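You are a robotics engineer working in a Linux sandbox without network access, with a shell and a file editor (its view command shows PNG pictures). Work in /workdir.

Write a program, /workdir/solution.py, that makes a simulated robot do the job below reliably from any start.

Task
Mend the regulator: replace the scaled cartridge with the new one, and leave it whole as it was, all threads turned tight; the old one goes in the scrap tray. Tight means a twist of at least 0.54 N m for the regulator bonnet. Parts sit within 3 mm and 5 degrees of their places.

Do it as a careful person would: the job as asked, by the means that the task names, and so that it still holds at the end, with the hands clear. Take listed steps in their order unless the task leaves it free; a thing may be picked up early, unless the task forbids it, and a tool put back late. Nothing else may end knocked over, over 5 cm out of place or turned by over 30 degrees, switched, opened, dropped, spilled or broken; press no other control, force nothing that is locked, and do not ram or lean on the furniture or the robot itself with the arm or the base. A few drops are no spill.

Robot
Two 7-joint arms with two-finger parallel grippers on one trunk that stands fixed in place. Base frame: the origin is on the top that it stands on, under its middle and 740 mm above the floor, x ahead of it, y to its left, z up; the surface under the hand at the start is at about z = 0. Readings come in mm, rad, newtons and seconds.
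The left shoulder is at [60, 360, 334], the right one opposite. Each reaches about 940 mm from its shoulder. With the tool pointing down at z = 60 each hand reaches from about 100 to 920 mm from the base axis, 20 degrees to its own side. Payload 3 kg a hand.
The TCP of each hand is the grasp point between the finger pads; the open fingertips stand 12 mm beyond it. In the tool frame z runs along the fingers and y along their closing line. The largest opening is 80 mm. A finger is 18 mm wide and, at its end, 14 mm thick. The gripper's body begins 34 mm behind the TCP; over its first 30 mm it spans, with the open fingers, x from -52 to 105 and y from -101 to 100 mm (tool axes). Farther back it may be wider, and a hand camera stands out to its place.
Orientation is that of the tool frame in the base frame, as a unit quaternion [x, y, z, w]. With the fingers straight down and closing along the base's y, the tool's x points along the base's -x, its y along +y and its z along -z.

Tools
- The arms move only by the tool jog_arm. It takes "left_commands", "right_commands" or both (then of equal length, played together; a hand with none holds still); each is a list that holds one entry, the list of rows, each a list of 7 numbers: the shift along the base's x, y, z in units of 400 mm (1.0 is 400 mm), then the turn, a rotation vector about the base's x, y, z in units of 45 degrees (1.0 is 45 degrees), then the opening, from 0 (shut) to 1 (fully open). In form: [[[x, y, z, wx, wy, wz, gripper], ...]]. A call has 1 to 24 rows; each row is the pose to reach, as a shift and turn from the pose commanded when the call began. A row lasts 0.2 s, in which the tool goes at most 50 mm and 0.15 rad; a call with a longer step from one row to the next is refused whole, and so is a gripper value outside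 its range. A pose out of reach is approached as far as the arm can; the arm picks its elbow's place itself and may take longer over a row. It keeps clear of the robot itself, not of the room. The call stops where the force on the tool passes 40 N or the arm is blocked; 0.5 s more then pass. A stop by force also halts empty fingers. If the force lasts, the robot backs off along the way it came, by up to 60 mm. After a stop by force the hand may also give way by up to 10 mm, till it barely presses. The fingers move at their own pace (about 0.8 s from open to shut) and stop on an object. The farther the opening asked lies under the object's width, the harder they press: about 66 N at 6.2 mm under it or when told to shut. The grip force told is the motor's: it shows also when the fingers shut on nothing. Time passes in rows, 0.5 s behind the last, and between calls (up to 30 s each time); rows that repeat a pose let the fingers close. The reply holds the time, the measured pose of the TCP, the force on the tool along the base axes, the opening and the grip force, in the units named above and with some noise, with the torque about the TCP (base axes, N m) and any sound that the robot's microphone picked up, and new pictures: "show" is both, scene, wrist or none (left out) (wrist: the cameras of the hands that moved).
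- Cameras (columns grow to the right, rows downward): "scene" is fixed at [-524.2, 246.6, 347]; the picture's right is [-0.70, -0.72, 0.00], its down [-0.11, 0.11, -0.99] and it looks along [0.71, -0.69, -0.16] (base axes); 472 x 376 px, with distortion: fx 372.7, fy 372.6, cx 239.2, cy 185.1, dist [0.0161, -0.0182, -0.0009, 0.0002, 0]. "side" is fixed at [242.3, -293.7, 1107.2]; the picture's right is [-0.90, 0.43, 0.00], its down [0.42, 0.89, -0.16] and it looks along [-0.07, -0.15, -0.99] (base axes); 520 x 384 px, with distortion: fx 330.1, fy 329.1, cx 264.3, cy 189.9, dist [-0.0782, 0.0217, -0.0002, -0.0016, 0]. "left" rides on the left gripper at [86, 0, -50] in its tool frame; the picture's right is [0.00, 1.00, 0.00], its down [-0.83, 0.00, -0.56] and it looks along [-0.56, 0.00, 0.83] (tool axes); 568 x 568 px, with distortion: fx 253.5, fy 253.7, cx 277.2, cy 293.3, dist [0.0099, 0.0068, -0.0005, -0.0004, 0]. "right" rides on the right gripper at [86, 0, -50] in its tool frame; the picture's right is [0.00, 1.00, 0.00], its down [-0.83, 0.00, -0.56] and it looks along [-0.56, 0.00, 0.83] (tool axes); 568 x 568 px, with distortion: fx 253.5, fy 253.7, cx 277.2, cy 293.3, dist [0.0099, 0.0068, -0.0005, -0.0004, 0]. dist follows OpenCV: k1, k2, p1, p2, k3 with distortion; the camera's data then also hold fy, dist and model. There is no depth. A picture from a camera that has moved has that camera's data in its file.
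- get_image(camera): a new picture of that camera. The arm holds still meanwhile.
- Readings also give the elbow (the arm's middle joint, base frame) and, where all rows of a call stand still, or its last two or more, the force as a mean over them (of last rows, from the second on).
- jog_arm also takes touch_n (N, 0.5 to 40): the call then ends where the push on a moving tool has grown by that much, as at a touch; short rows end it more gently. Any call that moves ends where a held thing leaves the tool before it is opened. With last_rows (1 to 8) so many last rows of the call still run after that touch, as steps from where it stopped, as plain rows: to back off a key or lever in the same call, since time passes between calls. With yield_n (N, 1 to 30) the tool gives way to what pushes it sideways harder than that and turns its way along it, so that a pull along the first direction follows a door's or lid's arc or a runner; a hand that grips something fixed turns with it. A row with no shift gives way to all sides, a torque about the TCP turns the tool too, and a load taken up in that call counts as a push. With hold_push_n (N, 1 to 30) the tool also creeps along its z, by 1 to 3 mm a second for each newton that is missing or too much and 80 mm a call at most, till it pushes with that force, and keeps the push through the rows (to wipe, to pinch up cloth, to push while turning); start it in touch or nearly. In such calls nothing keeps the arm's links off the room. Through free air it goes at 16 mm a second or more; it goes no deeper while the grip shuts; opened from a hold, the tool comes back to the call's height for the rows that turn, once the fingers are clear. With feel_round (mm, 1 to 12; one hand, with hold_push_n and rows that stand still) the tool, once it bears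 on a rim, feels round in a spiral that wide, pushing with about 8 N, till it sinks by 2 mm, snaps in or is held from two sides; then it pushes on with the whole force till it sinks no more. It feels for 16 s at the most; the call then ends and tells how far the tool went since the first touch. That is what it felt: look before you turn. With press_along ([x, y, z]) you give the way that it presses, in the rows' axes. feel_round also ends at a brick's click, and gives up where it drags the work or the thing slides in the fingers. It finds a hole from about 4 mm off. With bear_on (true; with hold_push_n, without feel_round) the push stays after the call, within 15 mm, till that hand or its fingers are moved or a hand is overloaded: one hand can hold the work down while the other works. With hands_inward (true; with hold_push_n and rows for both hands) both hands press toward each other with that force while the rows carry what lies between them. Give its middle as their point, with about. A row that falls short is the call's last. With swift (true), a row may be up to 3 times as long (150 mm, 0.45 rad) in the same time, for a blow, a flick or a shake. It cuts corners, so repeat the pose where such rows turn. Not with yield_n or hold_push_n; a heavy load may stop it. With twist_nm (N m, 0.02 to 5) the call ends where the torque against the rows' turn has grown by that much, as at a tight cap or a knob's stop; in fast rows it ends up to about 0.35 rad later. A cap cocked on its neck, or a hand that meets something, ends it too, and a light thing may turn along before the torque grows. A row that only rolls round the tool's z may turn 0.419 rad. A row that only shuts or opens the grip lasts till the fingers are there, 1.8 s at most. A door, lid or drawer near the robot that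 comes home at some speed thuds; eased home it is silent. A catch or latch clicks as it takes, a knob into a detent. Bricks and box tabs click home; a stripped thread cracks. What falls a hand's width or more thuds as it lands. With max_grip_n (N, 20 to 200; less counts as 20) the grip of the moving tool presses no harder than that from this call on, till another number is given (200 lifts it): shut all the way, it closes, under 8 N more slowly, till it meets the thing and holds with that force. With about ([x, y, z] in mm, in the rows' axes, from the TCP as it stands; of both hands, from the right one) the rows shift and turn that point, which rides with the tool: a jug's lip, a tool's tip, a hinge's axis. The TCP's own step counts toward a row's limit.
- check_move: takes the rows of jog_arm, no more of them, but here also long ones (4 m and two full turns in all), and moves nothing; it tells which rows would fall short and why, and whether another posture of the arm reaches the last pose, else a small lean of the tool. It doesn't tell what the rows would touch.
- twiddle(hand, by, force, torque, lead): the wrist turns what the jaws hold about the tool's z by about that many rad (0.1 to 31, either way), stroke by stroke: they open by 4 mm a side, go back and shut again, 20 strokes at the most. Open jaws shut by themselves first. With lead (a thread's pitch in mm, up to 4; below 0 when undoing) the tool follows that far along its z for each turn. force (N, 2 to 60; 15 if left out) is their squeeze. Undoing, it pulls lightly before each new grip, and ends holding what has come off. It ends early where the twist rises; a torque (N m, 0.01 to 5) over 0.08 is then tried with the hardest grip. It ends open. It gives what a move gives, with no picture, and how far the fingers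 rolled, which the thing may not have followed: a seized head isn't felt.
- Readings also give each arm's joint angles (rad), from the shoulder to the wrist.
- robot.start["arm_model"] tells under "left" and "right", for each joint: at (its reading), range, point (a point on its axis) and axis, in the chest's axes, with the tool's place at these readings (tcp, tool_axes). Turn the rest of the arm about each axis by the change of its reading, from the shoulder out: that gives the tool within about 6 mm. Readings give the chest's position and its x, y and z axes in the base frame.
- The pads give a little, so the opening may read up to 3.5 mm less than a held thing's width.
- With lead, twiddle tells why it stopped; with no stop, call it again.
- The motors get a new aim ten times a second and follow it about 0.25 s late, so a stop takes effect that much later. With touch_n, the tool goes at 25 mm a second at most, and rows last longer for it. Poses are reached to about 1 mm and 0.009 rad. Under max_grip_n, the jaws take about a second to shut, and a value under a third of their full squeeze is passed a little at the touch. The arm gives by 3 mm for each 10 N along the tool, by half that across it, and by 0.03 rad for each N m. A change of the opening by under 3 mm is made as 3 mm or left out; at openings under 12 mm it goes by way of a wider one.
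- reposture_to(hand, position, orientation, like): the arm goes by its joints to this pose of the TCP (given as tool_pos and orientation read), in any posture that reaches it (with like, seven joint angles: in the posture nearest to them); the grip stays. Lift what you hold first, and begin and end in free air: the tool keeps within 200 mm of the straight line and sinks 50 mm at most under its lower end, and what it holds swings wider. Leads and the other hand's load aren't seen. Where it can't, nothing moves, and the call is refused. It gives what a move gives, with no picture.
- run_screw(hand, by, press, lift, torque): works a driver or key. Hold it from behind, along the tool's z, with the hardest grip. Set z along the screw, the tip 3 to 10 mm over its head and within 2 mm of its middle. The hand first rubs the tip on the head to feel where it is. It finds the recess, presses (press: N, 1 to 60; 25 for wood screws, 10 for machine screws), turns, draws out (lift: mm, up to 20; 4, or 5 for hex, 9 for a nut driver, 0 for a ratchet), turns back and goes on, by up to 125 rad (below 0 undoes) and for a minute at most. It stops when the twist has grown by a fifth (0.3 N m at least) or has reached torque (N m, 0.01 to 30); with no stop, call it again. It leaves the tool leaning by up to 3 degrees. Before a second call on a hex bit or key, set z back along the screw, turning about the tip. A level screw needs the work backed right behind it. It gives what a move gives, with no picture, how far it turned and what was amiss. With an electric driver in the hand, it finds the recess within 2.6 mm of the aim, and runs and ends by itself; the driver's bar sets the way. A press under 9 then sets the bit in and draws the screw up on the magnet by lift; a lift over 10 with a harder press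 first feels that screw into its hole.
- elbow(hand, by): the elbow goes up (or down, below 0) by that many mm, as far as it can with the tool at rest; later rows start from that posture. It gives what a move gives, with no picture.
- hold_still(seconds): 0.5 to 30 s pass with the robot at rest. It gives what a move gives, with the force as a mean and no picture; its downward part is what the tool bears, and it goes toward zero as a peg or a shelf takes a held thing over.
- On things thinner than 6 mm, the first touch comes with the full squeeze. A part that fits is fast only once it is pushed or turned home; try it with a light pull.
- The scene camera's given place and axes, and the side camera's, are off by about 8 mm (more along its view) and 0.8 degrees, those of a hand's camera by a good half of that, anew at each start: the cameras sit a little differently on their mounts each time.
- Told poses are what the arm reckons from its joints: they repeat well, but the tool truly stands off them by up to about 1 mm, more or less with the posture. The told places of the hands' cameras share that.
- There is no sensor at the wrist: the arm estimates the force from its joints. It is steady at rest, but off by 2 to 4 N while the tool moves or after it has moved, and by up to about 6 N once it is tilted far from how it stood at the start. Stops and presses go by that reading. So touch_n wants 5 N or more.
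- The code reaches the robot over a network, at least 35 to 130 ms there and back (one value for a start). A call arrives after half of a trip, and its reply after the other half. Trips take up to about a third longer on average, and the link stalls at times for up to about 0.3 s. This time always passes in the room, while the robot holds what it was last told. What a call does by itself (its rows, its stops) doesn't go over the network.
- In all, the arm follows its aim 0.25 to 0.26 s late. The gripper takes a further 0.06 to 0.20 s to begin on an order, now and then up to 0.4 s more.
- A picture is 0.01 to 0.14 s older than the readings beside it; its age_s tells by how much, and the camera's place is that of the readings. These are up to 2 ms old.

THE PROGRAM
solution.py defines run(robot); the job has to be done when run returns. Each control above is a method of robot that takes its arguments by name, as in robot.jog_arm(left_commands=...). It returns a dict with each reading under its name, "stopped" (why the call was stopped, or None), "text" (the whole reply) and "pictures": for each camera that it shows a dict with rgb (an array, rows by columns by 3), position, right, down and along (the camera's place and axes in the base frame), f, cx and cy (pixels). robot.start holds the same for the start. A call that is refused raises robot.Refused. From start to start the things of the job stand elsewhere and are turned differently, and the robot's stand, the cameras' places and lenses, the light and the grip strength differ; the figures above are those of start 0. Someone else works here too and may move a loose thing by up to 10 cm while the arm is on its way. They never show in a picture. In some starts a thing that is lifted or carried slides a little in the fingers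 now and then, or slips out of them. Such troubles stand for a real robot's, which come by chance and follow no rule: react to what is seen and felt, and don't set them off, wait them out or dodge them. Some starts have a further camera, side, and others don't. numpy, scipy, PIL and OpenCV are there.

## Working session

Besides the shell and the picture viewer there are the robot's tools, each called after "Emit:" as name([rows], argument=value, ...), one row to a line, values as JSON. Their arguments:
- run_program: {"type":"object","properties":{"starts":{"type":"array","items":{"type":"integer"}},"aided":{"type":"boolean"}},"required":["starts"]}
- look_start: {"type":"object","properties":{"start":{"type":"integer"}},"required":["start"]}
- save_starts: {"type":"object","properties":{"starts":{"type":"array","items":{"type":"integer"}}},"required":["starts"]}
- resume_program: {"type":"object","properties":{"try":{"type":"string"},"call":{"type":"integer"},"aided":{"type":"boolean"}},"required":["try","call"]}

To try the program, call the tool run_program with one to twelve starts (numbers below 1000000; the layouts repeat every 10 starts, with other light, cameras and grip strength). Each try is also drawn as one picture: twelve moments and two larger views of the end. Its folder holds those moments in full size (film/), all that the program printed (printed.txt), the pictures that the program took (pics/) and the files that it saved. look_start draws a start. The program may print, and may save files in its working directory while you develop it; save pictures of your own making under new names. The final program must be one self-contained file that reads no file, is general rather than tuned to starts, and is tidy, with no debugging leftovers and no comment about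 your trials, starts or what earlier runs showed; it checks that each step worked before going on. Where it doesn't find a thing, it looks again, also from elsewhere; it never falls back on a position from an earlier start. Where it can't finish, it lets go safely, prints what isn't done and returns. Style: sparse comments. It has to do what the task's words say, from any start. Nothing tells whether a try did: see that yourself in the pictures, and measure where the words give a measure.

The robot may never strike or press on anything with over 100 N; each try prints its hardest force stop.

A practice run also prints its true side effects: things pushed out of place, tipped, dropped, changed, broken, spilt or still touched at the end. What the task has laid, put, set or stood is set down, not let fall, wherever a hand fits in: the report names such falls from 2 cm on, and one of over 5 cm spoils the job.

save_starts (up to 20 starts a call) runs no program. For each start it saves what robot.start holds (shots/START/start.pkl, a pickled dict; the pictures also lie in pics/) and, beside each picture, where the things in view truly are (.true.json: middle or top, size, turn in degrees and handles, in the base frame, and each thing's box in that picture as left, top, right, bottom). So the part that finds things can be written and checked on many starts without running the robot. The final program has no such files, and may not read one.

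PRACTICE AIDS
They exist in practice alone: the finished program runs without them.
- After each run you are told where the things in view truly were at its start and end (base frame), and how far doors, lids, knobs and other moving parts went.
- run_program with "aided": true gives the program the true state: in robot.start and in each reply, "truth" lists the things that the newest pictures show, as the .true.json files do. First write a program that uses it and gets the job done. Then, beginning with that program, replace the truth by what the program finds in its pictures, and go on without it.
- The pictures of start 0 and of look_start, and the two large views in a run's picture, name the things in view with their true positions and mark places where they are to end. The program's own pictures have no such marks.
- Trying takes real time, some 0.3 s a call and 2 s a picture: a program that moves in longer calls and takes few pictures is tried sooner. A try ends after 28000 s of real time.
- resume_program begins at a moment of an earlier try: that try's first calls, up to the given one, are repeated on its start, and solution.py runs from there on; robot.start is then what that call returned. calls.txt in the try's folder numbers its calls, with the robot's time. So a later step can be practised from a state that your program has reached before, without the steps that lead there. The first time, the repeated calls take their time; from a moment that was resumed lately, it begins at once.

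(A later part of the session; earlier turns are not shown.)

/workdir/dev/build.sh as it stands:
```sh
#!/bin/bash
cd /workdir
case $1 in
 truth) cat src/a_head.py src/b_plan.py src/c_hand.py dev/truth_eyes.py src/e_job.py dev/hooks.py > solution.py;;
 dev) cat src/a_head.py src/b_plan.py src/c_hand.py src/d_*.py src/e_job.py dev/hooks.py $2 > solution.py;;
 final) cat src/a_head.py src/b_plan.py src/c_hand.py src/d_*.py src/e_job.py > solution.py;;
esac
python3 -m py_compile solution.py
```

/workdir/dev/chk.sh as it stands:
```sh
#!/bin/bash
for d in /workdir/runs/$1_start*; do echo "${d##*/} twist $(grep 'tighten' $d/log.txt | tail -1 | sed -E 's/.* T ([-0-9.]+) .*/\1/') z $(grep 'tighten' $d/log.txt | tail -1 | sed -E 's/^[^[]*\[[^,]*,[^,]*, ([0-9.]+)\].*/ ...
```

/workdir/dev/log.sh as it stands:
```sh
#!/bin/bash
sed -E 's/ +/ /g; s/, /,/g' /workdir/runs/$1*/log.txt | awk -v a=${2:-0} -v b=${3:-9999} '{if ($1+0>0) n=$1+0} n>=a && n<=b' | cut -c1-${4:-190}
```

View /workdir/view/ext.png

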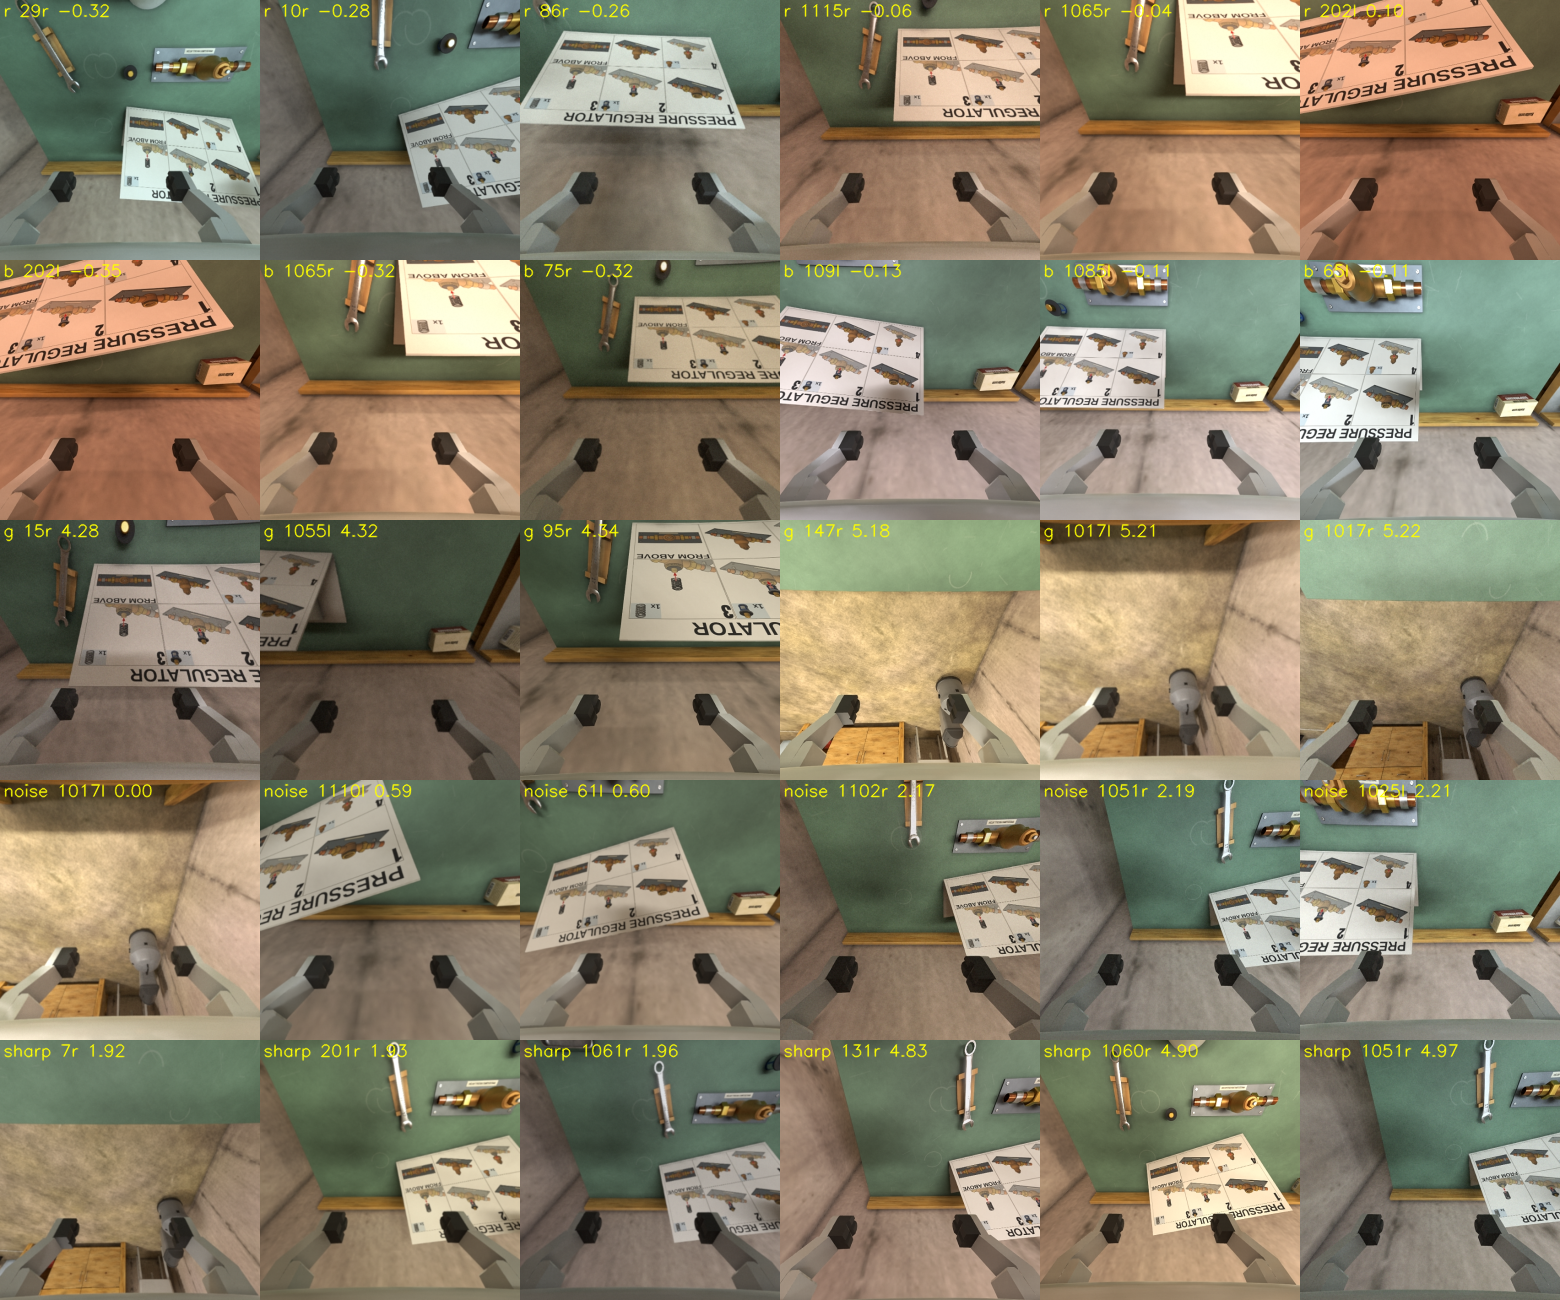

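```bash
cd /workdir; dev/log.sh 034_start204 188 196 170; dev/log.sh 034_start217 174 188 170; dev/log.sh 034_start200 60 80 170; dev/build.sh dev; cp -r src /tmp/src_035
```

```text
188 screw_on>fit>visit>travel l t482 [301.0,-150.1,214.4] y17.8 F [1.9,0.9,-0.3] T 0.01 g 34.0 dev 0.03 
189 screw_on>fit>descend>go l t485 [300.5,-150.1,160.0] y17.8 F [0.9,0.3,-0.4] T 0.1 g 34.0 
190 screw_on>fit>go l t486 [300.6,-150.0,160.1] y17.8 F [1.2,0.3,-0.7] T 0.09 g 34.0 
191 screw_on>fit>feel l t492 [300.1,-149.7,137.5] y17.8 F [1.8,0.4,0.2] T 0.16 g 34.0 
!! 192 screw_on>fit>feel stopped in row 16 (left hand): the force on the tool passed its limit at 40 N (the readings are from after the stop); the commande
192 screw_on>fit>feel l t495 [301.6,-149.6,126.4] y17.9 F [3.1,-0.4,-1.0] T 0.15 g 34.0 STOP
193 screw_on>fit>release>open l t497 [301.5,-149.6,126.3] y17.9 F [1.9,-0.1,2.1] T 0.09 g 58.0 
194 screw_on>fit>rise>go l t498 [301.0,-149.9,215.0] y17.9 F [1.7,0.0,0.8] T 0.12 g 58.0 
195 screw_on>reach_bonnet>approach>open l t500 [301.1,-149.9,214.8] y17.9 F [1.8,0.1,0.5] T 0.13 g 58.0 
196 ew_on>reach_bonnet>approach>visit>travel l t502 [300.5,-148.7,212.2] y-36.3 F [0.6,0.4,0.0] T 0.13 g 58.0 dev 0.00 
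174 fit_new>fit>visit>travel l t389 [99.5,-49.6,215.1] y125.0 F [1.2,-1.8,0.0] T 0.0 g 14.5 dev 0.02 
175 fit_new>fit>descend>go l t393 [99.5,-50.3,142.3] y125.1 F [-0.8,-1.7,1.8] T -0.1 g 14.5 
176 fit_new>fit>go l t394 [99.4,-50.3,142.4] y125.1 F [-0.7,-1.6,1.9] T -0.11 g 14.5 
177 fit_new>fit>feel l t399 [99.1,-50.1,123.3] y125.0 F [-0.9,2.2,12.1] T 0.03 g 14.5 
178 fit_new>fit>feel l t405 [99.3,-50.2,101.2] y125.1 F [-1.4,4.0,12.3] T 0.04 g 14.5 
!! 179 fit_new>fit>feel stopped in row 13 (left hand): the force on the tool passed its limit at 48 N (the readings are from after the stop); the commande
179 fit_new>fit>feel l t408 [98.9,-49.9,95.1] y125.1 F [-0.4,-0.5,1.2] T -0.03 g 14.5 STOP
180 fit_new>fit>feel l t409 [98.9,-49.8,95.2] y125.1 F [-0.3,-1.8,-5.6] T -0.06 g 14.5 
181 fit_new>fit>feel l t414 [98.8,-49.9,95.1] y125.1 F [0.7,5.2,19.9] T -0.02 g 14.5 
182 fit_new>fit>feel l t415 [98.8,-49.9,95.1] y125.1 F [0.0,-0.9,2.1] T -0.04 g 14.5 STOP
183 fit_new>fit>release>open l t417 [98.8,-49.9,95.1] y125.1 F [0.0,-1.5,1.5] T -0.04 g 38.5 
184 fit_new>fit>rise>go l t418 [99.1,-49.8,215.2] y125.1 F [-1.1,-1.4,0.0] T -0.06 g 38.5 
 # station l [ 99.43 -50.27 106. ] yaw 2.20 lean 0.00 sweep 0.0 room 32
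185 fit_new>check_home>probe l t421 [99.0,-50.0,215.3] y125.1 F [-1.0,-1.5,-0.1] T -0.08 g 0.0 
186 fit_new>check_home>probe>visit>travel l t422 [99.0,-50.1,215.2] y126.0 F [-0.6,-1.7,0.2] T -0.08 g 0.0 dev 0.01 
187 fit_new>check_home>probe>descend>go l t425 [99.6,-50.3,148.1] y126.0 F [0.6,-0.5,1.6] T 0.01 g 0.0 
188 fit_new>check_home>probe>feel l t430 [99.2,-50.2,121.9] y126.0 F [1.1,-1.8,1.7] T -0.13 g 0.0 
60 take_bonnet_off>unscrew>regrip>go l t157 [251.2,-199.5,127.1] y64.8 F [0.9,0.6,-0.6] T 0.02 g 57.9 
61 take_bonnet_off>unscrew>regrip>grip l t159 [250.7,-199.2,127.0] y64.7 F [-1.1,1.0,-0.3] T 0.03 g 33.9 
62 take_bonnet_off>unscrew l t162 [250.4,-200.2,129.1] y-146.2 F [-0.4,-1.2,-2.6] T -0.09 g 33.9 
63 take_bonnet_off>unscrew l t164 [251.1,-199.1,141.1] y-146.3 F [1.6,0.3,-2.7] T -0.15 g 33.9 
64 take_bonnet_off>unscrew>rise>go l t166 [251.2,-199.2,214.8] y-146.3 F [1.8,-0.6,-1.4] T -0.11 g 33.9 
 # station l [432. 264. 56.] yaw -2.30 lean 0.00 sweep 0.0 room 71
65 take_bonnet_off>park>visit>travel l t168 cpu1.1 [320.5,-66.5,259.3] y-157.6 F [-1.4,-1.6,-0.7] T 0.01 g 33.9 dev 0.09 
66 take_bonnet_off>park>visit>travel l t170 [341.1,64.8,277.2] y-167.8 F [2.5,-0.9,-1.9] T 0.04 g 33.9 dev 0.05 
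67 take_bonnet_off>park>visit>travel l t171 [418.6,176.7,285.9] y-148.1 F [0.1,-0.8,-2.1] T 0.05 g 33.9 dev 0.05 
68 take_bonnet_off>park>visit>travel l t173 [432.1,264.0,214.6] y-131.7 F [1.6,0.4,-0.8] T 0.0 g 33.9 dev 0.05 
69 take_bonnet_off>park PIC p07 
70 take_bonnet_off>park>set_down>feel l t179 [431.7,264.7,80.0] y-131.7 F [1.5,-0.4,-0.2] T 0.2 g 33.9 
71 take_bonnet_off>park>set_down>feel l t184 [431.7,264.0,62.8] y-131.7 F [0.8,0.9,-1.3] T -0.01 g 33.9 
72 take_bonnet_off>park>set_down>feel l t188 [431.7,263.6,57.5] y-131.7 F [1.3,-0.1,-0.7] T -0.03 g 33.9 STOP
73 ke_bonnet_off>park>set_down>release>open l t189 [431.7,263.6,57.4] y-131.7 F [1.4,-0.2,0.6] T -0.04 g 57.9 
74 take_bonnet_off>park>rise>go l t191 [431.6,264.1,214.5] y-131.7 F [0.6,1.7,-2.3] T -0.07 g 57.9 
 # station l [ 250.33 -199.89 111. ] yaw -2.68 lean 0.00 sweep 0.0 room 57
 # station l [ 250.33 -199.89 111. ] yaw -2.70 lean 0.00 sweep 0.0 room 57
75 take_spring_out>lift>pick>approach>open l t194 cpu1.4 [431.4,264.3,215.2] y-131.7 F [0.5,1.9,-2.1] T -0.16 g 48.0 
76 ring_out>lift>pick>approach>visit>travel l t196 [479.0,166.6,338.1] y-133.2 F [1.9,0.7,-0.9] T -0.04 g 48.0 dev 0.04 
77 ring_out>lift>pick>approach>visit>travel l t198 [419.2,-29.1,309.0] y-144.0 F [1.5,-0.1,0.6] T -0.04 g 48.0 dev 0.04 
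78 ring_out>lift>pick>approach>visit>travel l t199 [249.7,-200.1,214.5] y-153.7 F [1.1,-1.1,0.0] T -0.05 g 48.0 dev 0.01 
79 lift>pick>approach>descend>go l t203 [250.6,-199.8,139.9] y-153.7 F [0.1,0.9,0.5] T 0.14 g 48.0 
80 take_spring_out>lift>pick>approach>feel l t207 [250.5,-199.7,111.0] y-153.7 F [0.8,-0.1,0.0] T 0.17 g 48.0 
```

Emit:
run_program(starts=[202,1065,1115,1017,1055,1051,1025,1060,1061,1102,1035,1085])

```text
start 202: the program ran to its end; ended at 635 s after 250 calls; force stops 0; side effects: none; picture: runs/041_start202/film.png
truly, at the start (base frame, mm): new cartridge middle [148.0, -189.0, 28.0], turned -4.0 degrees; regulator bonnet middle [301.0, -200.0, 106.0], turned -90.0 degrees; scrap tray top [74.0, -704.0, 4.0], turned -114.0 degrees; leaflet middle [494.0, -120.0, 133.0], turned -80.0 degrees; bonnet spanner middle [220.0, -471.0, 22.0], turned 2.0 degrees; tool rest middle [220.0, -471.0, 10.0], turned 2.0 degrees
truly, at the end (base frame, mm): new cartridge middle [301.0, -200.0, 66.0], turned 20.0 degrees; regulator bonnet middle [301.0, -200.0, 106.0], turned -30.0 degrees; scaled cartridge middle [77.0, -700.0, 32.0], turned 141.0 degrees; scrap tray top [74.0, -704.0, 4.0], turned -114.0 degrees
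END t635 calls 250 cpu 47

start 1065: the program ran to its end; ended at 644 s after 243 calls; force stops 1, the hardest at 40 N; side effects: none; picture: runs/041_start1065/film.png
truly, at the start (base frame, mm): new cartridge middle [358.0, -70.0, 28.0], turned 161.0 degrees; regulator bonnet middle [301.0, 150.0, 106.0], turned -90.0 degrees; scrap tray top [73.0, -172.0, 4.0], turned -96.0 degrees; bonnet spanner middle [465.0, -234.0, 22.0], turned -20.0 degrees; leaflet middle [506.0, 62.0, 133.0], turned -90.0 degrees; tool rest middle [465.0, -234.0, 10.0], turned -20.0 degrees
truly, at the end (base frame, mm): new cartridge middle [301.0, 151.0, 66.0], turned -154.0 degrees; regulator bonnet middle [301.0, 150.0, 106.0], turned -106.0 degrees; scaled cartridge middle [78.0, -143.0, 32.0], turned -69.0 degrees; scrap tray top [73.0, -172.0, 4.0], turned -96.0 degrees
181 >fit>fetch>lift>pick>grip stopped in row 2 (right hand): the force on the tool passed its limit at 40 N (the readings are from after the stop); the commande
END t644 calls 243 cpu 45

start 1115: the program ran to its end; ended at 698 s after 267 calls; force stops 0; side effects: none; picture: runs/041_start1115/film.png
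truly, at the start (base frame, mm): new cartridge middle [358.0, -70.0, 28.0], turned 161.0 degrees; regulator bonnet middle [301.0, 150.0, 106.0], turned -90.0 degrees; scrap tray top [73.0, -172.0, 4.0], turned -96.0 degrees; leaflet middle [506.0, 62.0, 133.0], turned -90.0 degrees; bonnet spanner middle [465.0, -234.0, 22.0], turned -20.0 degrees; tool rest middle [465.0, -234.0, 10.0], turned -20.0 degrees
truly, at the end (base frame, mm): new cartridge middle [301.0, 150.0, 66.0], turned -167.0 degrees; regulator bonnet middle [301.0, 150.0, 106.0], turned -129.0 degrees; scaled cartridge middle [68.0, -168.0, 32.0], turned 19.0 degrees; scrap tray top [73.0, -172.0, 4.0], turned -96.0 degrees
85 ing_out>park>visit>travel stopped (right hand): the held thing left the tool; the commanded pose is now the measured one
85 ing_out>park>visit>travel ['heard: thud']
85 TROUBLE the spring slipped out of the fingers
END t698 calls 267 cpu 88

start 1017: the program ran to its end; ended at 630 s after 271 calls; force stops 0; side effects: none; picture: runs/041_start1017/film.png
truly, at the start (base frame, mm): new cartridge middle [246.0, -85.0, 28.0], turned -39.0 degrees; regulator bonnet middle [99.0, -50.0, 106.0], turned 90.0 degrees; scrap tray top [346.0, 277.0, 4.0], turned 72.0 degrees; scrap tray middle [346.0, 277.0, 13.0], turned 72.0 degrees
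truly, at the end (base frame, mm): new cartridge middle [99.0, -50.0, 66.0], turned -131.0 degrees; regulator spring middle [98.0, -49.0, 99.0], turned 137.0 degrees; regulator bonnet middle [99.0, -50.0, 106.0], turned 133.0 degrees; scaled cartridge middle [356.0, 280.0, 32.0], turned -103.0 degrees; scrap tray top [346.0, 277.0, 4.0], turned 72.0 degrees
114 scrap_old>visit>travel REFUSED it found no way there; nothing moved
END t630 calls 270 cpu 43

start 1055: the program ran to its end; ended at 644 s after 241 calls; force stops 0; side effects: none; picture: runs/041_start1055/film.png
truly, at the start (base frame, mm): new cartridge middle [358.0, -70.0, 28.0], turned 161.0 degrees; regulator bonnet middle [301.0, 150.0, 106.0], turned -90.0 degrees; scrap tray top [73.0, -172.0, 4.0], turned -96.0 degrees; leaflet middle [506.0, 62.0, 133.0], turned -90.0 degrees; bonnet spanner middle [465.0, -234.0, 22.0], turned -20.0 degrees; tool rest middle [465.0, -234.0, 10.0], turned -20.0 degrees; diaphragm box middle [661.0, 650.0, 30.0], turned -86.0 degrees
truly, at the end (base frame, mm): new cartridge middle [301.0, 151.0, 66.0], turned -150.0 degrees; regulator bonnet middle [301.0, 150.0, 106.0], turned -105.0 degrees; scaled cartridge middle [76.0, -148.0, 32.0], turned 34.0 degrees; scrap tray top [73.0, -172.0, 4.0], turned -96.0 degrees
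END t644 calls 241 cpu 58

start 1051: the program ran to its end; ended at 635 s after 252 calls; force stops 0; side effects: none; picture: runs/041_start1051/film.png
truly, at the start (base frame, mm): new cartridge middle [194.0, -94.0, 28.0], turned -177.0 degrees; regulator bonnet middle [301.0, -150.0, 106.0], turned -90.0 degrees; scrap tray top [115.0, -646.0, 4.0], turned -89.0 degrees; leaflet middle [561.0, -161.0, 133.0], turned -75.0 degrees
truly, at the end (base frame, mm): new cartridge middle [301.0, -150.0, 66.0], turned 151.0 degrees; regulator bonnet middle [301.0, -150.0, 106.0], turned -31.0 degrees; scaled cartridge middle [116.0, -649.0, 32.0], turned 97.0 degrees; scrap tray top [115.0, -646.0, 4.0], turned -89.0 degrees
177 TROUBLE the bonnet has been moved
END t635 calls 252 cpu 46

start 1025: the program ran to its end; ended at 631 s after 243 calls; force stops 0; side effects: none; picture: runs/041_start1025/film.png
truly, at the start (base frame, mm): new cartridge middle [358.0, -70.0, 28.0], turned 161.0 degrees; regulator bonnet middle [301.0, 150.0, 106.0], turned -90.0 degrees; scrap tray top [73.0, -172.0, 4.0], turned -96.0 degrees; leaflet middle [506.0, 62.0, 133.0], turned -90.0 degrees; bonnet spanner middle [465.0, -234.0, 22.0], turned -20.0 degrees; tool rest middle [465.0, -234.0, 10.0], turned -20.0 degrees
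truly, at the end (base frame, mm): new cartridge middle [301.0, 151.0, 66.0], turned -151.0 degrees; regulator bonnet middle [301.0, 150.0, 106.0], turned -107.0 degrees; scaled cartridge middle [75.0, -143.0, 32.0], turned -75.0 degrees; scrap tray top [73.0, -172.0, 4.0], turned -96.0 degrees
END t631 calls 243 cpu 44

start 1060: the program ran to its end; ended at 762 s after 328 calls; force stops 0; side effects: none; picture: runs/041_start1060/film.png
truly, at the start (base frame, mm): new cartridge middle [287.0, -401.0, 28.0], turned -56.0 degrees; regulator bonnet middle [251.0, -200.0, 106.0], turned -90.0 degrees; scrap tray top [32.0, -604.0, 4.0], turned -87.0 degrees; leaflet middle [517.0, -283.0, 133.0], turned -71.0 degrees; bonnet spanner middle [238.0, -567.0, 22.0], turned -3.0 degrees
truly, at the end (base frame, mm): new cartridge middle [251.0, -200.0, 66.0], turned -103.0 degrees; regulator spring middle [251.0, -200.0, 99.0], turned -117.0 degrees; regulator bonnet middle [251.0, -200.0, 106.0], turned -160.0 degrees; scaled cartridge middle [32.0, -632.0, 32.0], turned 143.0 degrees; scrap tray top [32.0, -604.0, 4.0], turned -87.0 degrees; bonnet spanner middle [238.0, -567.0, 22.0], turned -3.0 degrees
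131 TROUBLE the new cartridge has been moved
205 fetch>lift>pick>rise>go stopped in row 5 (left hand): the held thing left the tool; the commanded pose is now the measured one
205 TROUBLE the bonnet slipped out of the fingers
END t762 calls 328 cpu 61

start 1061: the program ran to its end; ended at 686 s after 281 calls; force stops 0; side effects: none; picture: runs/041_start1061/film.png
truly, at the start (base frame, mm): new cartridge middle [194.0, -94.0, 28.0], turned -177.0 degrees; regulator bonnet middle [301.0, -150.0, 106.0], turned -90.0 degrees; scrap tray top [115.0, -646.0, 4.0], turned -89.0 degrees; leaflet middle [561.0, -161.0, 133.0], turned -75.0 degrees; bonnet spanner middle [289.0, -384.0, 22.0], turned 15.0 degrees; tool rest middle [289.0, -384.0, 10.0], turned 15.0 degrees
truly, at the end (base frame, mm): new cartridge middle [301.0, -150.0, 66.0], turned 155.0 degrees; regulator bonnet middle [301.0, -150.0, 106.0], turned -15.0 degrees; scaled cartridge middle [116.0, -648.0, 32.0], turned 110.0 degrees; scrap tray top [115.0, -646.0, 4.0], turned -89.0 degrees; inlet strainer middle [166.0, 750.0, 12.0], turned -90.0 degrees
END t686 calls 281 cpu 44

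start 1102: the program ran to its end; ended at 630 s after 253 calls; force stops 0; side effects: none; picture: runs/041_start1102/film.png
truly, at the start (base frame, mm): new cartridge middle [148.0, -189.0, 28.0], turned -4.0 degrees; regulator bonnet middle [301.0, -200.0, 106.0], turned -90.0 degrees; leaflet middle [495.0, -120.0, 133.0], turned -80.0 degrees; bonnet spanner middle [221.0, -471.0, 22.0], turned 2.0 degrees; tool rest middle [220.0, -471.0, 10.0], turned 2.0 degrees
truly, at the end (base frame, mm): new cartridge middle [301.0, -200.0, 66.0], turned 15.0 degrees; regulator spring middle [301.0, -201.0, 99.0], turned -114.0 degrees; regulator bonnet middle [301.0, -200.0, 106.0], turned 3.0 degrees; scaled cartridge middle [77.0, -701.0, 32.0], turned -176.0 degrees; scrap tray top [74.0, -704.0, 4.0], turned -114.0 degrees
END t630 calls 253 cpu 48

start 1035: the program ran to its end; ended at 635 s after 248 calls; force stops 0; side effects: none; picture: runs/041_start1035/film.png
truly, at the start (base frame, mm): new cartridge middle [358.0, -70.0, 28.0], turned 161.0 degrees; regulator bonnet middle [301.0, 150.0, 106.0], turned -90.0 degrees; scrap tray top [73.0, -172.0, 4.0], turned -96.0 degrees; leaflet middle [506.0, 62.0, 133.0], turned -90.0 degrees; bonnet spanner middle [465.0, -234.0, 22.0], turned -20.0 degrees
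truly, at the end (base frame, mm): new cartridge middle [301.0, 150.0, 66.0], turned 179.0 degrees; regulator spring middle [301.0, 151.0, 99.0], turned 89.0 degrees; regulator bonnet middle [301.0, 150.0, 106.0], turned -85.0 degrees; scaled cartridge middle [78.0, -148.0, 32.0], turned 96.0 degrees; scrap tray top [73.0, -172.0, 4.0], turned -96.0 degrees
END t635 calls 248 cpu 55

start 1085: the program ran to its end; ended at 731 s after 294 calls; force stops 0; side effects: none; picture: runs/041_start1085/film.png
truly, at the start (base frame, mm): new cartridge middle [358.0, -70.0, 28.0], turned 161.0 degrees; regulator bonnet middle [301.0, 150.0, 106.0], turned -90.0 degrees; scrap tray top [73.0, -172.0, 4.0], turned -96.0 degrees; leaflet middle [506.0, 62.0, 133.0], turned -90.0 degrees; bonnet spanner middle [465.0, -234.0, 22.0], turned -20.0 degrees; tool rest middle [465.0, -234.0, 10.0], turned -20.0 degrees
truly, at the end (base frame, mm): new cartridge middle [301.0, 150.0, 67.0], turned -154.0 degrees; regulator bonnet middle [301.0, 150.0, 106.0], turned -108.0 degrees; scaled cartridge middle [73.0, -167.0, 32.0], turned 14.0 degrees; scrap tray top [73.0, -172.0, 4.0], turned -96.0 degrees
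205 fit_spring>fit>go stopped in row 2 (right hand): the held thing left the tool; the commanded pose is now the measured one
205 TROUBLE the spring slipped out of the fingers
END t731 calls 294 cpu 56
```

```bash
cd /workdir; dev/chk.sh 041; dev/log.sh 041_start1085 128 152 170 | grep -v station; dev/log.sh 041_start1085 200 232 170 | grep -v station; echo; dev/log.sh 041_start1065 174 186 200
```

```text
041_start1017 twist 1.33 z 120.6 springprobe 132.4 | 
041_start1025 twist 0.85 z 121.4 springprobe 132.6 | 
041_start1035 twist 1.05 z 121.4 springprobe 131.7 | 
041_start1051 twist 0.98 z 121.1 springprobe 132.6 | 177 bonnet has been moved;
041_start1055 twist 0.86 z 121.0 springprobe 132.5 | 
041_start1060 twist 0.92 z 121.4 springprobe 132.8 | 131 new cartridge has been moved;205 bonnet slipped out of the fingers;
041_start1061 twist 0.86 z 121.1 springprobe 133.0 | 
041_start1065 twist 1.06 z 121.0 springprobe 132.5 | 
041_start1085 twist 0.92 z 121.1 springprobe 133.6 | 205 spring slipped out of the fingers;
041_start1102 twist 0.96 z 120.9 springprobe 131.4 | 
041_start1115 twist 0.84 z 121.0 springprobe 132.7 | 85 spring slipped out of the fingers;
041_start202 twist 1.0 z 121.1 springprobe 132.5 | 
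128 fetch>lift>pick>approach>feel r t346 [357.8,-68.5,53.4] y-20.1 F [-1.4,0.3,-0.1] T 0.03 g 38.0 
129 fit_new>fit>fetch>lift>pick>grip r t348 [357.8,-68.5,53.3] y-20.1 F [-1.3,0.3,0.0] T 0.02 g 14.6 
130 fit_new>fit>fetch>lift>pick r t350 [357.4,-69.4,77.9] y-20.1 F [-0.9,-0.3,-2.5] T -0.1 g 14.6 
131 fetch>lift>pick>rise>go r t351 [357.4,-68.8,215.1] y-20.1 F [-1.3,-0.8,-2.1] T -0.11 g 14.6 
132 fit_new>fit>visit>travel r t353 [301.0,150.8,215.0] y24.6 F [-2.2,-0.7,-0.8] T -0.06 g 14.6 dev 0.01 
133 fit_new>fit>descend>go r t357 [301.3,150.6,142.1] y24.5 F [-1.1,-0.7,0.4] T -0.02 g 14.6 
134 fit_new>fit>go r t358 [301.2,150.6,142.2] y24.6 F [-1.1,-0.7,0.3] T -0.02 g 14.6 
135 fit_new>fit>feel r t363 [301.1,150.7,123.7] y24.5 F [-2.5,-3.9,9.8] T 0.16 g 14.6 
136 fit_new>fit>feel r t368 [300.9,150.6,103.0] y24.5 F [-2.3,-4.9,11.4] T 0.09 g 14.6 
137 fit_new>fit>feel r t374 [300.9,150.5,92.6] y24.6 F [-2.6,-5.1,12.9] T -0.07 g 14.6 
138 fit_new>fit>feel r t379 [300.8,150.2,91.4] y24.5 F [-1.1,-0.9,1.2] T -0.13 g 14.6 STOP
139 fit_new>fit>release>open r t380 [300.8,150.2,91.3] y24.5 F [-0.6,-0.3,0.7] T -0.12 g 38.5 
140 fit_new>fit>rise>go r t382 [300.7,150.5,214.8] y24.5 F [-1.4,-0.5,-1.8] T -0.08 g 38.5 
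141 fit_new>check_home>probe r t384 [300.7,150.5,214.5] y24.5 F [-1.2,-0.5,-1.9] T -0.08 g 0.0 
142 fit_new>check_home>probe>visit>travel r t385 [300.9,150.6,215.5] y24.0 F [-1.6,-0.9,-2.3] T -0.07 g 0.0 dev 0.00 
143 fit_new>check_home>probe>descend>go r t388 [301.2,150.3,147.7] y24.0 F [-1.6,-0.5,1.1] T 0.06 g 0.0 
144 fit_new>check_home>probe>feel r t394 [301.0,150.3,121.7] y24.0 F [-1.7,-0.8,1.1] T 0.05 g 0.0 
145 fit_new>check_home>probe>feel r t399 [301.5,150.4,106.7] y24.0 F [-1.0,-0.9,1.3] T 0.04 g 0.0 STOP
146 fit_new>check_home>probe>rise>go r t400 [300.9,150.8,215.1] y24.0 F [-1.8,-0.1,-0.5] T -0.05 g 0.0 
147 fit>fetch>lift>pick>approach>open r t403 cpu1.3 [300.9,150.8,214.8] y24.0 F [-1.7,-0.1,-0.5] T -0.05 g 48.2 
148 fetch>lift>pick>approach>visit>travel r t405 [175.8,152.3,214.5] y-12.2 F [-0.6,0.3,0.1] T 0.01 g 48.2 dev 0.04 
149 fit_spring>fit>fetch>lift>pick>approach PIC p12 
 # find_part spring 0.67 [177.06 153.33 0. 1.57]
 # find_part spring 0.18 [261.06 151.33 0. 1.57]
 # trace [175.86 153.08 0.34] 1.00
150 lift>pick>approach>descend>go r t412 [175.7,153.1,79.4] y-12.2 F [-1.0,-0.7,1.6] T -0.03 g 48.2 
151 fit_spring>fit>fetch>lift>pick>approach PIC p13 
 # find_part spring 0.92 [173.86 154.08 0. 1.57]
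 # find_part spring 0.11 [259.86 161.08 0. 1.57]
 # trace [175.56 152.64 0.22] 1.00
152 lift>pick>approach>descend>go r t415 [175.3,152.3,61.7] y-12.2 F [-0.2,0.1,1.1] T 0.11 g 48.2 
200 fit_spring>fit>go r t500 [304.2,151.0,135.8] y-20.6 F [-1.1,-4.2,-0.9] T -0.04 g 23.4 
201 fit_spring>fit>feel r t502 [304.3,151.5,131.8] y-20.5 F [-1.5,-3.8,1.4] T 0.13 g 23.4 STOP
202 fit_spring>fit>feel r t503 [304.2,151.4,132.7] y-21.0 F [-2.7,-3.5,-1.3] T 0.01 g 23.4 
203 fit_spring>fit>feel r t506 [304.2,151.6,131.8] y-21.0 F [-2.0,-3.3,1.2] T 0.03 g 23.4 STOP
204 fit_spring>fit r t507 [304.4,151.6,134.6] y-21.0 F [-3.5,-4.4,-1.7] T -0.1 g 23.4 
!! 205 fit_spring>fit>go stopped in row 2 (right hand): the held thing left the tool; the commanded pose is now the measured one
205 fit_spring>fit>go r t508 [301.8,150.1,137.9] y-20.5 F [-1.1,-0.5,-0.1] T -0.01 g 0.4 STOP
!! 205 TROUBLE the spring slipped out of the fingers
206 recover>rise>go r t510 [301.7,150.1,212.5] y-20.5 F [-1.1,-1.1,-1.3] T -0.04 g 0.4 
207 fit_spring>fit>recall>probe r t512 [301.8,150.0,212.6] y-20.5 F [-1.0,-0.9,-1.2] T -0.04 g 0.4 
208 fit_spring>fit>recall>probe>visit>travel r t512 [301.2,151.1,215.1] y-21.0 F [-0.9,-1.0,-0.6] T -0.04 g 0.4 dev 0.01 
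209 fit>recall>probe>descend>go r t515 [301.1,149.9,173.6] y-20.9 F [-1.3,-0.2,0.8] T 0.04 g 0.4 
210 fit_spring>fit>recall>probe>feel r t520 [301.1,150.4,147.7] y-20.9 F [-2.0,-1.3,0.4] T 0.19 g 0.4 
211 fit_spring>fit>recall>probe>feel r t525 [301.3,150.5,133.8] y-20.9 F [-1.3,-0.4,1.1] T 0.11 g 0.4 STOP
212 fit_spring>fit>recall>probe>feel r t526 [301.3,150.5,136.1] y-20.9 F [-1.1,-0.4,-0.5] T 0.05 g 0.4 
213 fit_spring>fit>recall>probe>feel r t529 [301.4,150.5,133.7] y-20.9 F [-1.4,-0.7,0.5] T 0.08 g 0.4 STOP
214 fit>recall>probe>rise>go r t530 [301.0,150.0,215.2] y-20.9 F [-1.7,-0.4,-1.2] T -0.09 g 0.4 
215 fit_spring>check_home>probe r t532 [301.0,150.0,215.0] y-20.9 F [-1.6,-0.5,-1.2] T -0.09 g 0.4 
216 fit_spring>check_home>probe>visit>travel r t533 [301.0,150.1,215.0] y-20.0 F [-1.7,-0.7,-1.5] T -0.07 g 0.4 dev 0.01 
217 fit_spring>check_home>probe>descend>go r t536 [301.3,150.2,174.2] y-20.1 F [-0.9,0.1,0.3] T 0.06 g 0.4 
218 fit_spring>check_home>probe>feel r t541 [301.3,150.2,147.4] y-20.1 F [-1.2,0.5,0.5] T -0.04 g 0.4 
219 fit_spring>check_home>probe>feel r t546 [301.0,150.5,133.6] y-20.1 F [-0.5,-0.8,1.2] T 0.06 g 0.4 STOP
220 fit_spring>check_home>probe>rise>go r t547 [301.2,150.3,214.7] y-20.0 F [-1.2,0.8,-1.8] T -0.13 g 0.4 
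221 fit>fetch>lift>pick>approach>open r t550 cpu1.4 [301.2,150.3,214.5] y-20.1 F [-1.2,0.6,-1.8] T -0.13 g 57.4 
222 fetch>lift>pick>approach>visit>travel r t552 [239.0,53.3,274.1] y-20.9 F [-0.6,0.9,-0.4] T 0.05 g 57.4 dev 0.00 
223 fetch>lift>pick>approach>visit>travel r t553 [240.0,-71.7,214.5] y-30.4 F [-2.3,-0.3,0.0] T 0.01 g 57.4 dev 0.02 
224 screw_on>fit>fetch>lift>pick>approach PIC p14 
 # find_part bonnet 0.91 [242.55 -71.44 0. 1.57]
 # find_part bonnet 0.00 None
 # trace [241.14 -72.07 0.18] 1.00
225 lift>pick>approach>descend>go r t559 cpu1.0 [241.2,-72.4,120.1] y-30.3 F [-2.2,0.4,-0.6] T 0.21 g 57.4 
226 screw_on>fit>fetch>lift>pick>approach PIC p15 
 # find_part bonnet 0.86 [241.14 -71.07 0. 1.57]
 # find_part bonnet 0.00 None
 # trace [241.07 -72.38 0.18] 0.96
227 lift>pick>approach>descend>go r t562 [241.3,-72.2,102.0] y-30.3 F [-1.9,0.2,0.0] T 0.23 g 57.4 
228 fetch>lift>pick>approach>feel r t567 [240.8,-72.3,57.9] y-30.3 F [-1.4,-1.5,1.1] T 0.1 g 57.4 
229 fetch>lift>pick>approach>feel r t568 [240.9,-72.2,55.9] y-30.3 F [-1.3,-1.6,1.2] T 0.06 g 57.4 
230 screw_on>fit>fetch>lift>pick>grip r t570 [240.8,-72.2,55.9] y-30.3 F [-1.5,-1.8,1.2] T 0.05 g 34.2 
231 screw_on>fit>fetch>lift>pick r t572 [241.1,-72.2,81.4] y-30.3 F [-0.9,-1.2,-2.4] T 0.12 g 34.2 
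232 fetch>lift>pick>rise>go r t573 [240.5,-72.5,214.6] y-30.3 F [-2.0,-1.3,-3.4] T 0.04 g 34.2 

174 fetch>lift>pick>approach>visit>travel r t470 [239.3,-69.7,214.6] y-85.4 F [-1.0,1.2,1.2] T 0.07 g 58.2 dev 0.01 
175 screw_on>fit>fetch>lift>pick>approach PIC p14 
 # find_part bonnet 0.92 [241.25 -73.82 0. 1.57]
 # find_part bonnet 0.00 None
 # trace [239.39 -72.74 0.24] 1.00
176 lift>pick>approach>descend>go r t476 [239.5,-72.4,119.8] y-85.2 F [0.5,1.6,0.3] T -0.01 g 58.2 
177 screw_on>fit>fetch>lift>pick>approach PIC p15 
 # find_part bonnet 0.91 [237.39 -71.74 0. 1.57]
 # find_part bonnet 0.00 None
 # trace [239.45 -72.9 0.14] 1.00
178 lift>pick>approach>descend>go r t478 [239.3,-72.5,102.0] y-85.2 F [-1.4,-0.8,1.1] T 0.15 g 58.2 
179 fetch>lift>pick>approach>feel r t483 [239.5,-72.6,57.6] y-85.2 F [-0.1,-0.6,1.3] T 0.03 g 58.2 
180 fetch>lift>pick>approach>feel r t484 [239.9,-72.9,56.2] y-85.2 F [-0.3,-0.8,1.7] T 0.0 g 58.2 
!! 181 >fit>fetch>lift>pick>grip stopped in row 2 (right hand): the force on the tool passed its limit at 40 N (the readings are from after the stop); the commande
181 screw_on>fit>fetch>lift>pick>grip r t486 [239.7,-73.0,56.1] y-85.2 F [-0.7,-2.1,1.7] T -0.05 g 33.9 STOP
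182 screw_on>fit>fetch>lift>pick r t488 [239.4,-73.0,81.0] y-85.2 F [-0.7,0.1,-2.0] T 0.07 g 33.9 
183 fetch>lift>pick>rise>go r t489 [239.3,-72.8,215.1] y-85.2 F [-1.5,-0.3,-2.3] T -0.18 g 33.9 
184 screw_on>fit>visit>travel r t491 [244.5,45.5,252.9] y-48.5 F [-0.3,-1.6,-1.0] T 0.03 g 33.9 dev 0.01 
185 screw_on>fit>visit>travel r t493 [301.2,150.2,215.6] y-19.3 F [0.0,-2.0,-0.7] T -0.04 g 33.9 dev 0.01 
186 screw_on>fit>descend>go r t496 [301.3,149.6,160.3] y-19.6 F [-0.6,-0.8,-0.2] T 0.2 g 33.9 
```

```bash
cd /workdir; dev/log.sh 041_start1085 153 201 150 | grep -v station; grep -h 'fit_spring>fit>feel' runs/0{16,19,22,23,29,34,41}_*/log.txt -c | sort -n | uniq -c
```

```text
153 fetch>lift>pick>approach>feel r t418 [175.5,152.8,32.5] y-12.2 F [-1.0,-0.6,0.2] T 0.11 g 48.2 
154 fit_spring>fit>fetch>lift>pick>grip r t420 [175.6,152.9,32.6] y-12.2 F [-0.9,-0.4,0.7] T 0.1 g 24.8 
155 fit_spring>fit>fetch>lift>pick r t422 [175.3,152.8,57.5] y-12.2 F [-1.3,-1.1,-1.2] T -0.1 g 23.2 
156 fetch>lift>pick>rise>go r t424 [175.6,152.6,215.0] y-12.2 F [-2.3,0.0,-1.2] T -0.17 g 23.2 
157 fit_spring>fit>visit>travel r t425 [302.3,150.3,214.9] y-20.6 F [-2.4,0.0,-0.8] T -0.05 g 23.2 dev 0.01 
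158 fit_spring>fit>descend>go r t429 [301.3,150.1,140.1] y-20.7 F [-1.3,-0.1,0.0] T 0.04 g 23.2 
159 fit_spring>fit>go r t430 [301.2,150.1,140.4] y-20.7 F [-1.2,-0.3,-0.3] T 0.0 g 23.2 
160 fit_spring>fit>feel r t433 [301.0,150.1,131.1] y-20.7 F [-1.8,-0.7,0.4] T 0.06 g 23.4 STOP
161 fit_spring>fit>feel r t434 [301.1,150.0,133.7] y-20.7 F [-1.0,-0.7,-1.5] T 0.0 g 23.4 
162 fit_spring>fit>feel r t437 [300.9,150.1,131.0] y-20.7 F [-1.3,-1.6,0.2] T 0.07 g 23.4 STOP
163 fit_spring>fit r t438 [301.1,150.3,134.8] y-20.7 F [-1.4,-1.3,-1.8] T -0.02 g 23.4 
164 fit_spring>fit>go r t439 [302.4,150.6,134.5] y-20.7 F [-3.1,-1.0,-1.6] T 0.01 g 23.4 
165 fit_spring>fit>feel r t441 [303.2,151.0,131.4] y-20.7 F [-0.9,-1.4,0.5] T 0.11 g 23.4 STOP
166 fit_spring>fit>feel r t442 [302.9,150.9,133.4] y-20.7 F [-0.3,-1.6,-0.7] T 0.06 g 23.4 
167 fit_spring>fit>feel r t446 [302.8,151.1,131.3] y-20.7 F [-1.3,-1.4,0.9] T 0.04 g 23.4 STOP
168 fit_spring>fit r t447 [303.0,150.8,135.3] y-20.7 F [-0.9,-0.9,-1.7] T -0.01 g 23.4 
169 fit_spring>fit>go r t448 [302.9,150.9,135.3] y-20.7 F [-0.9,-0.9,-1.7] T -0.01 g 23.4 
170 fit_spring>fit>feel r t450 [302.4,151.7,131.2] y-20.7 F [-1.0,-0.9,0.7] T 0.01 g 23.4 STOP
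171 fit_spring>fit>feel r t451 [302.8,151.4,133.5] y-20.7 F [-1.0,-0.4,-0.7] T 0.01 g 23.4 
172 fit_spring>fit>feel r t454 [302.3,151.4,131.2] y-20.7 F [-1.5,-0.8,0.6] T 0.05 g 23.4 STOP
173 fit_spring>fit r t455 [302.5,151.3,134.9] y-20.7 F [-1.6,-0.8,-1.1] T 0.01 g 23.4 
174 fit_spring>fit>go r t456 [300.7,151.8,134.9] y-20.6 F [-0.7,-1.2,-0.3] T 0.0 g 23.4 
175 fit_spring>fit>feel r t458 [300.6,151.8,130.9] y-20.7 F [-1.3,-0.9,1.2] T 0.01 g 23.4 STOP
176 fit_spring>fit>feel r t459 [300.8,151.8,133.0] y-20.7 F [-1.1,-0.8,-0.8] T -0.07 g 23.4 
177 fit_spring>fit>feel r t463 [300.5,151.9,131.1] y-20.7 F [-1.2,-1.0,0.7] T 0.0 g 23.4 STOP
178 fit_spring>fit r t464 [300.5,152.0,134.7] y-20.7 F [-1.5,-0.6,-1.4] T -0.12 g 23.4 
179 fit_spring>fit>go r t465 [300.4,150.6,134.7] y-20.7 F [1.3,0.3,-1.8] T -0.01 g 23.4 
180 fit_spring>fit>feel r t466 [300.1,150.9,130.9] y-20.7 F [-1.0,-0.5,0.5] T 0.03 g 23.4 STOP
181 fit_spring>fit>feel r t468 [300.3,150.8,133.1] y-20.7 F [-0.6,-0.2,-1.3] T -0.06 g 23.4 
182 fit_spring>fit>feel r t471 [300.3,150.7,130.8] y-20.7 F [-0.8,-0.4,0.2] T 0.0 g 23.4 STOP
183 fit_spring>fit r t472 [300.2,150.6,134.8] y-20.7 F [-0.8,-0.2,-2.1] T -0.07 g 23.4 
184 fit_spring>fit>go r t473 [300.5,149.5,135.1] y-20.6 F [0.3,3.0,-2.5] T -0.11 g 23.4 
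185 fit_spring>fit>feel r t475 [300.5,149.5,131.1] y-20.6 F [-1.2,-0.1,0.3] T 0.0 g 23.4 STOP
186 fit_spring>fit>feel r t476 [300.6,149.2,133.3] y-20.6 F [-0.9,3.1,-2.1] T -0.05 g 23.4 
187 fit_spring>fit>feel r t480 [300.0,149.4,130.9] y-20.6 F [-1.3,0.5,0.1] T 0.06 g 23.4 STOP
188 fit_spring>fit r t481 [300.7,149.0,135.2] y-20.6 F [-0.6,2.9,-2.5] T -0.04 g 23.4 
189 fit_spring>fit>go r t482 [301.5,149.0,135.3] y-20.6 F [-2.8,2.3,-1.7] T 0.01 g 23.4 
190 fit_spring>fit>feel r t484 [302.4,148.9,131.4] y-20.6 F [-1.6,0.5,0.6] T 0.18 g 23.4 STOP
191 fit_spring>fit>feel r t485 [302.1,148.7,133.3] y-20.6 F [-2.7,2.8,-2.0] T 0.12 g 23.4 
192 fit_spring>fit>feel r t488 [302.0,148.8,131.3] y-20.6 F [-1.8,0.9,-0.1] T 0.18 g 23.4 STOP
193 fit_spring>fit r t489 [302.2,148.1,135.7] y-20.6 F [-2.5,2.8,-2.6] T 0.05 g 23.4 
194 fit_spring>fit>go r t490 [303.8,150.0,135.5] y-20.6 F [-3.7,-0.7,-1.9] T 0.13 g 23.4 
195 fit_spring>fit>feel r t492 [304.3,150.2,131.6] y-20.6 F [-1.6,-0.1,0.6] T 0.25 g 23.4 STOP
196 fit_spring>fit>feel r t493 [304.3,150.2,134.5] y-20.6 F [-0.9,0.3,-0.8] T 0.08 g 23.4 
197 fit_spring>fit>feel r t497 [304.5,150.0,131.7] y-20.6 F [-1.1,-0.7,1.3] T 0.13 g 23.4 STOP
198 fit_spring>fit r t498 [304.9,150.4,136.0] y-20.6 F [-2.2,-0.2,0.1] T 0.01 g 23.4 
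199 fit_spring>fit>go r t499 [304.5,150.6,135.6] y-20.6 F [-1.7,-2.6,-0.1] T 0.0 g 23.4 
200 fit_spring>fit>go r t500 [304.2,151.0,135.8] y-20.6 F [-1.1,-4.2,-0.9] T -0.04 g 23.4 
201 fit_spring>fit>feel r t502 [304.3,151.5,131.8] y-20.5 F [-1.5,-3.8,1.4] T 0.13 g 23.4 STOP
      2 0
     77 2
      2 4
      1 5
      1 13
      1 27
```

```bash
cd /workdir; dev/build.sh final; cp solution.py /tmp/final_042.py; awk 'length>130' solution.py | wc -l; python3 -m pyflakes solution.py 2>&1 | head; grep -n 'open(\|pickle\|log(\|print(' solution.py | grep -v 'np.log\|hand.open\|self.open\|def open'
```

```text
0
python3.13: No module named pyflakes
1723:            print(f'Stopped, as {trouble}. Not done: ' + '; '.join(name for name, _, _ in steps) + '.')
```

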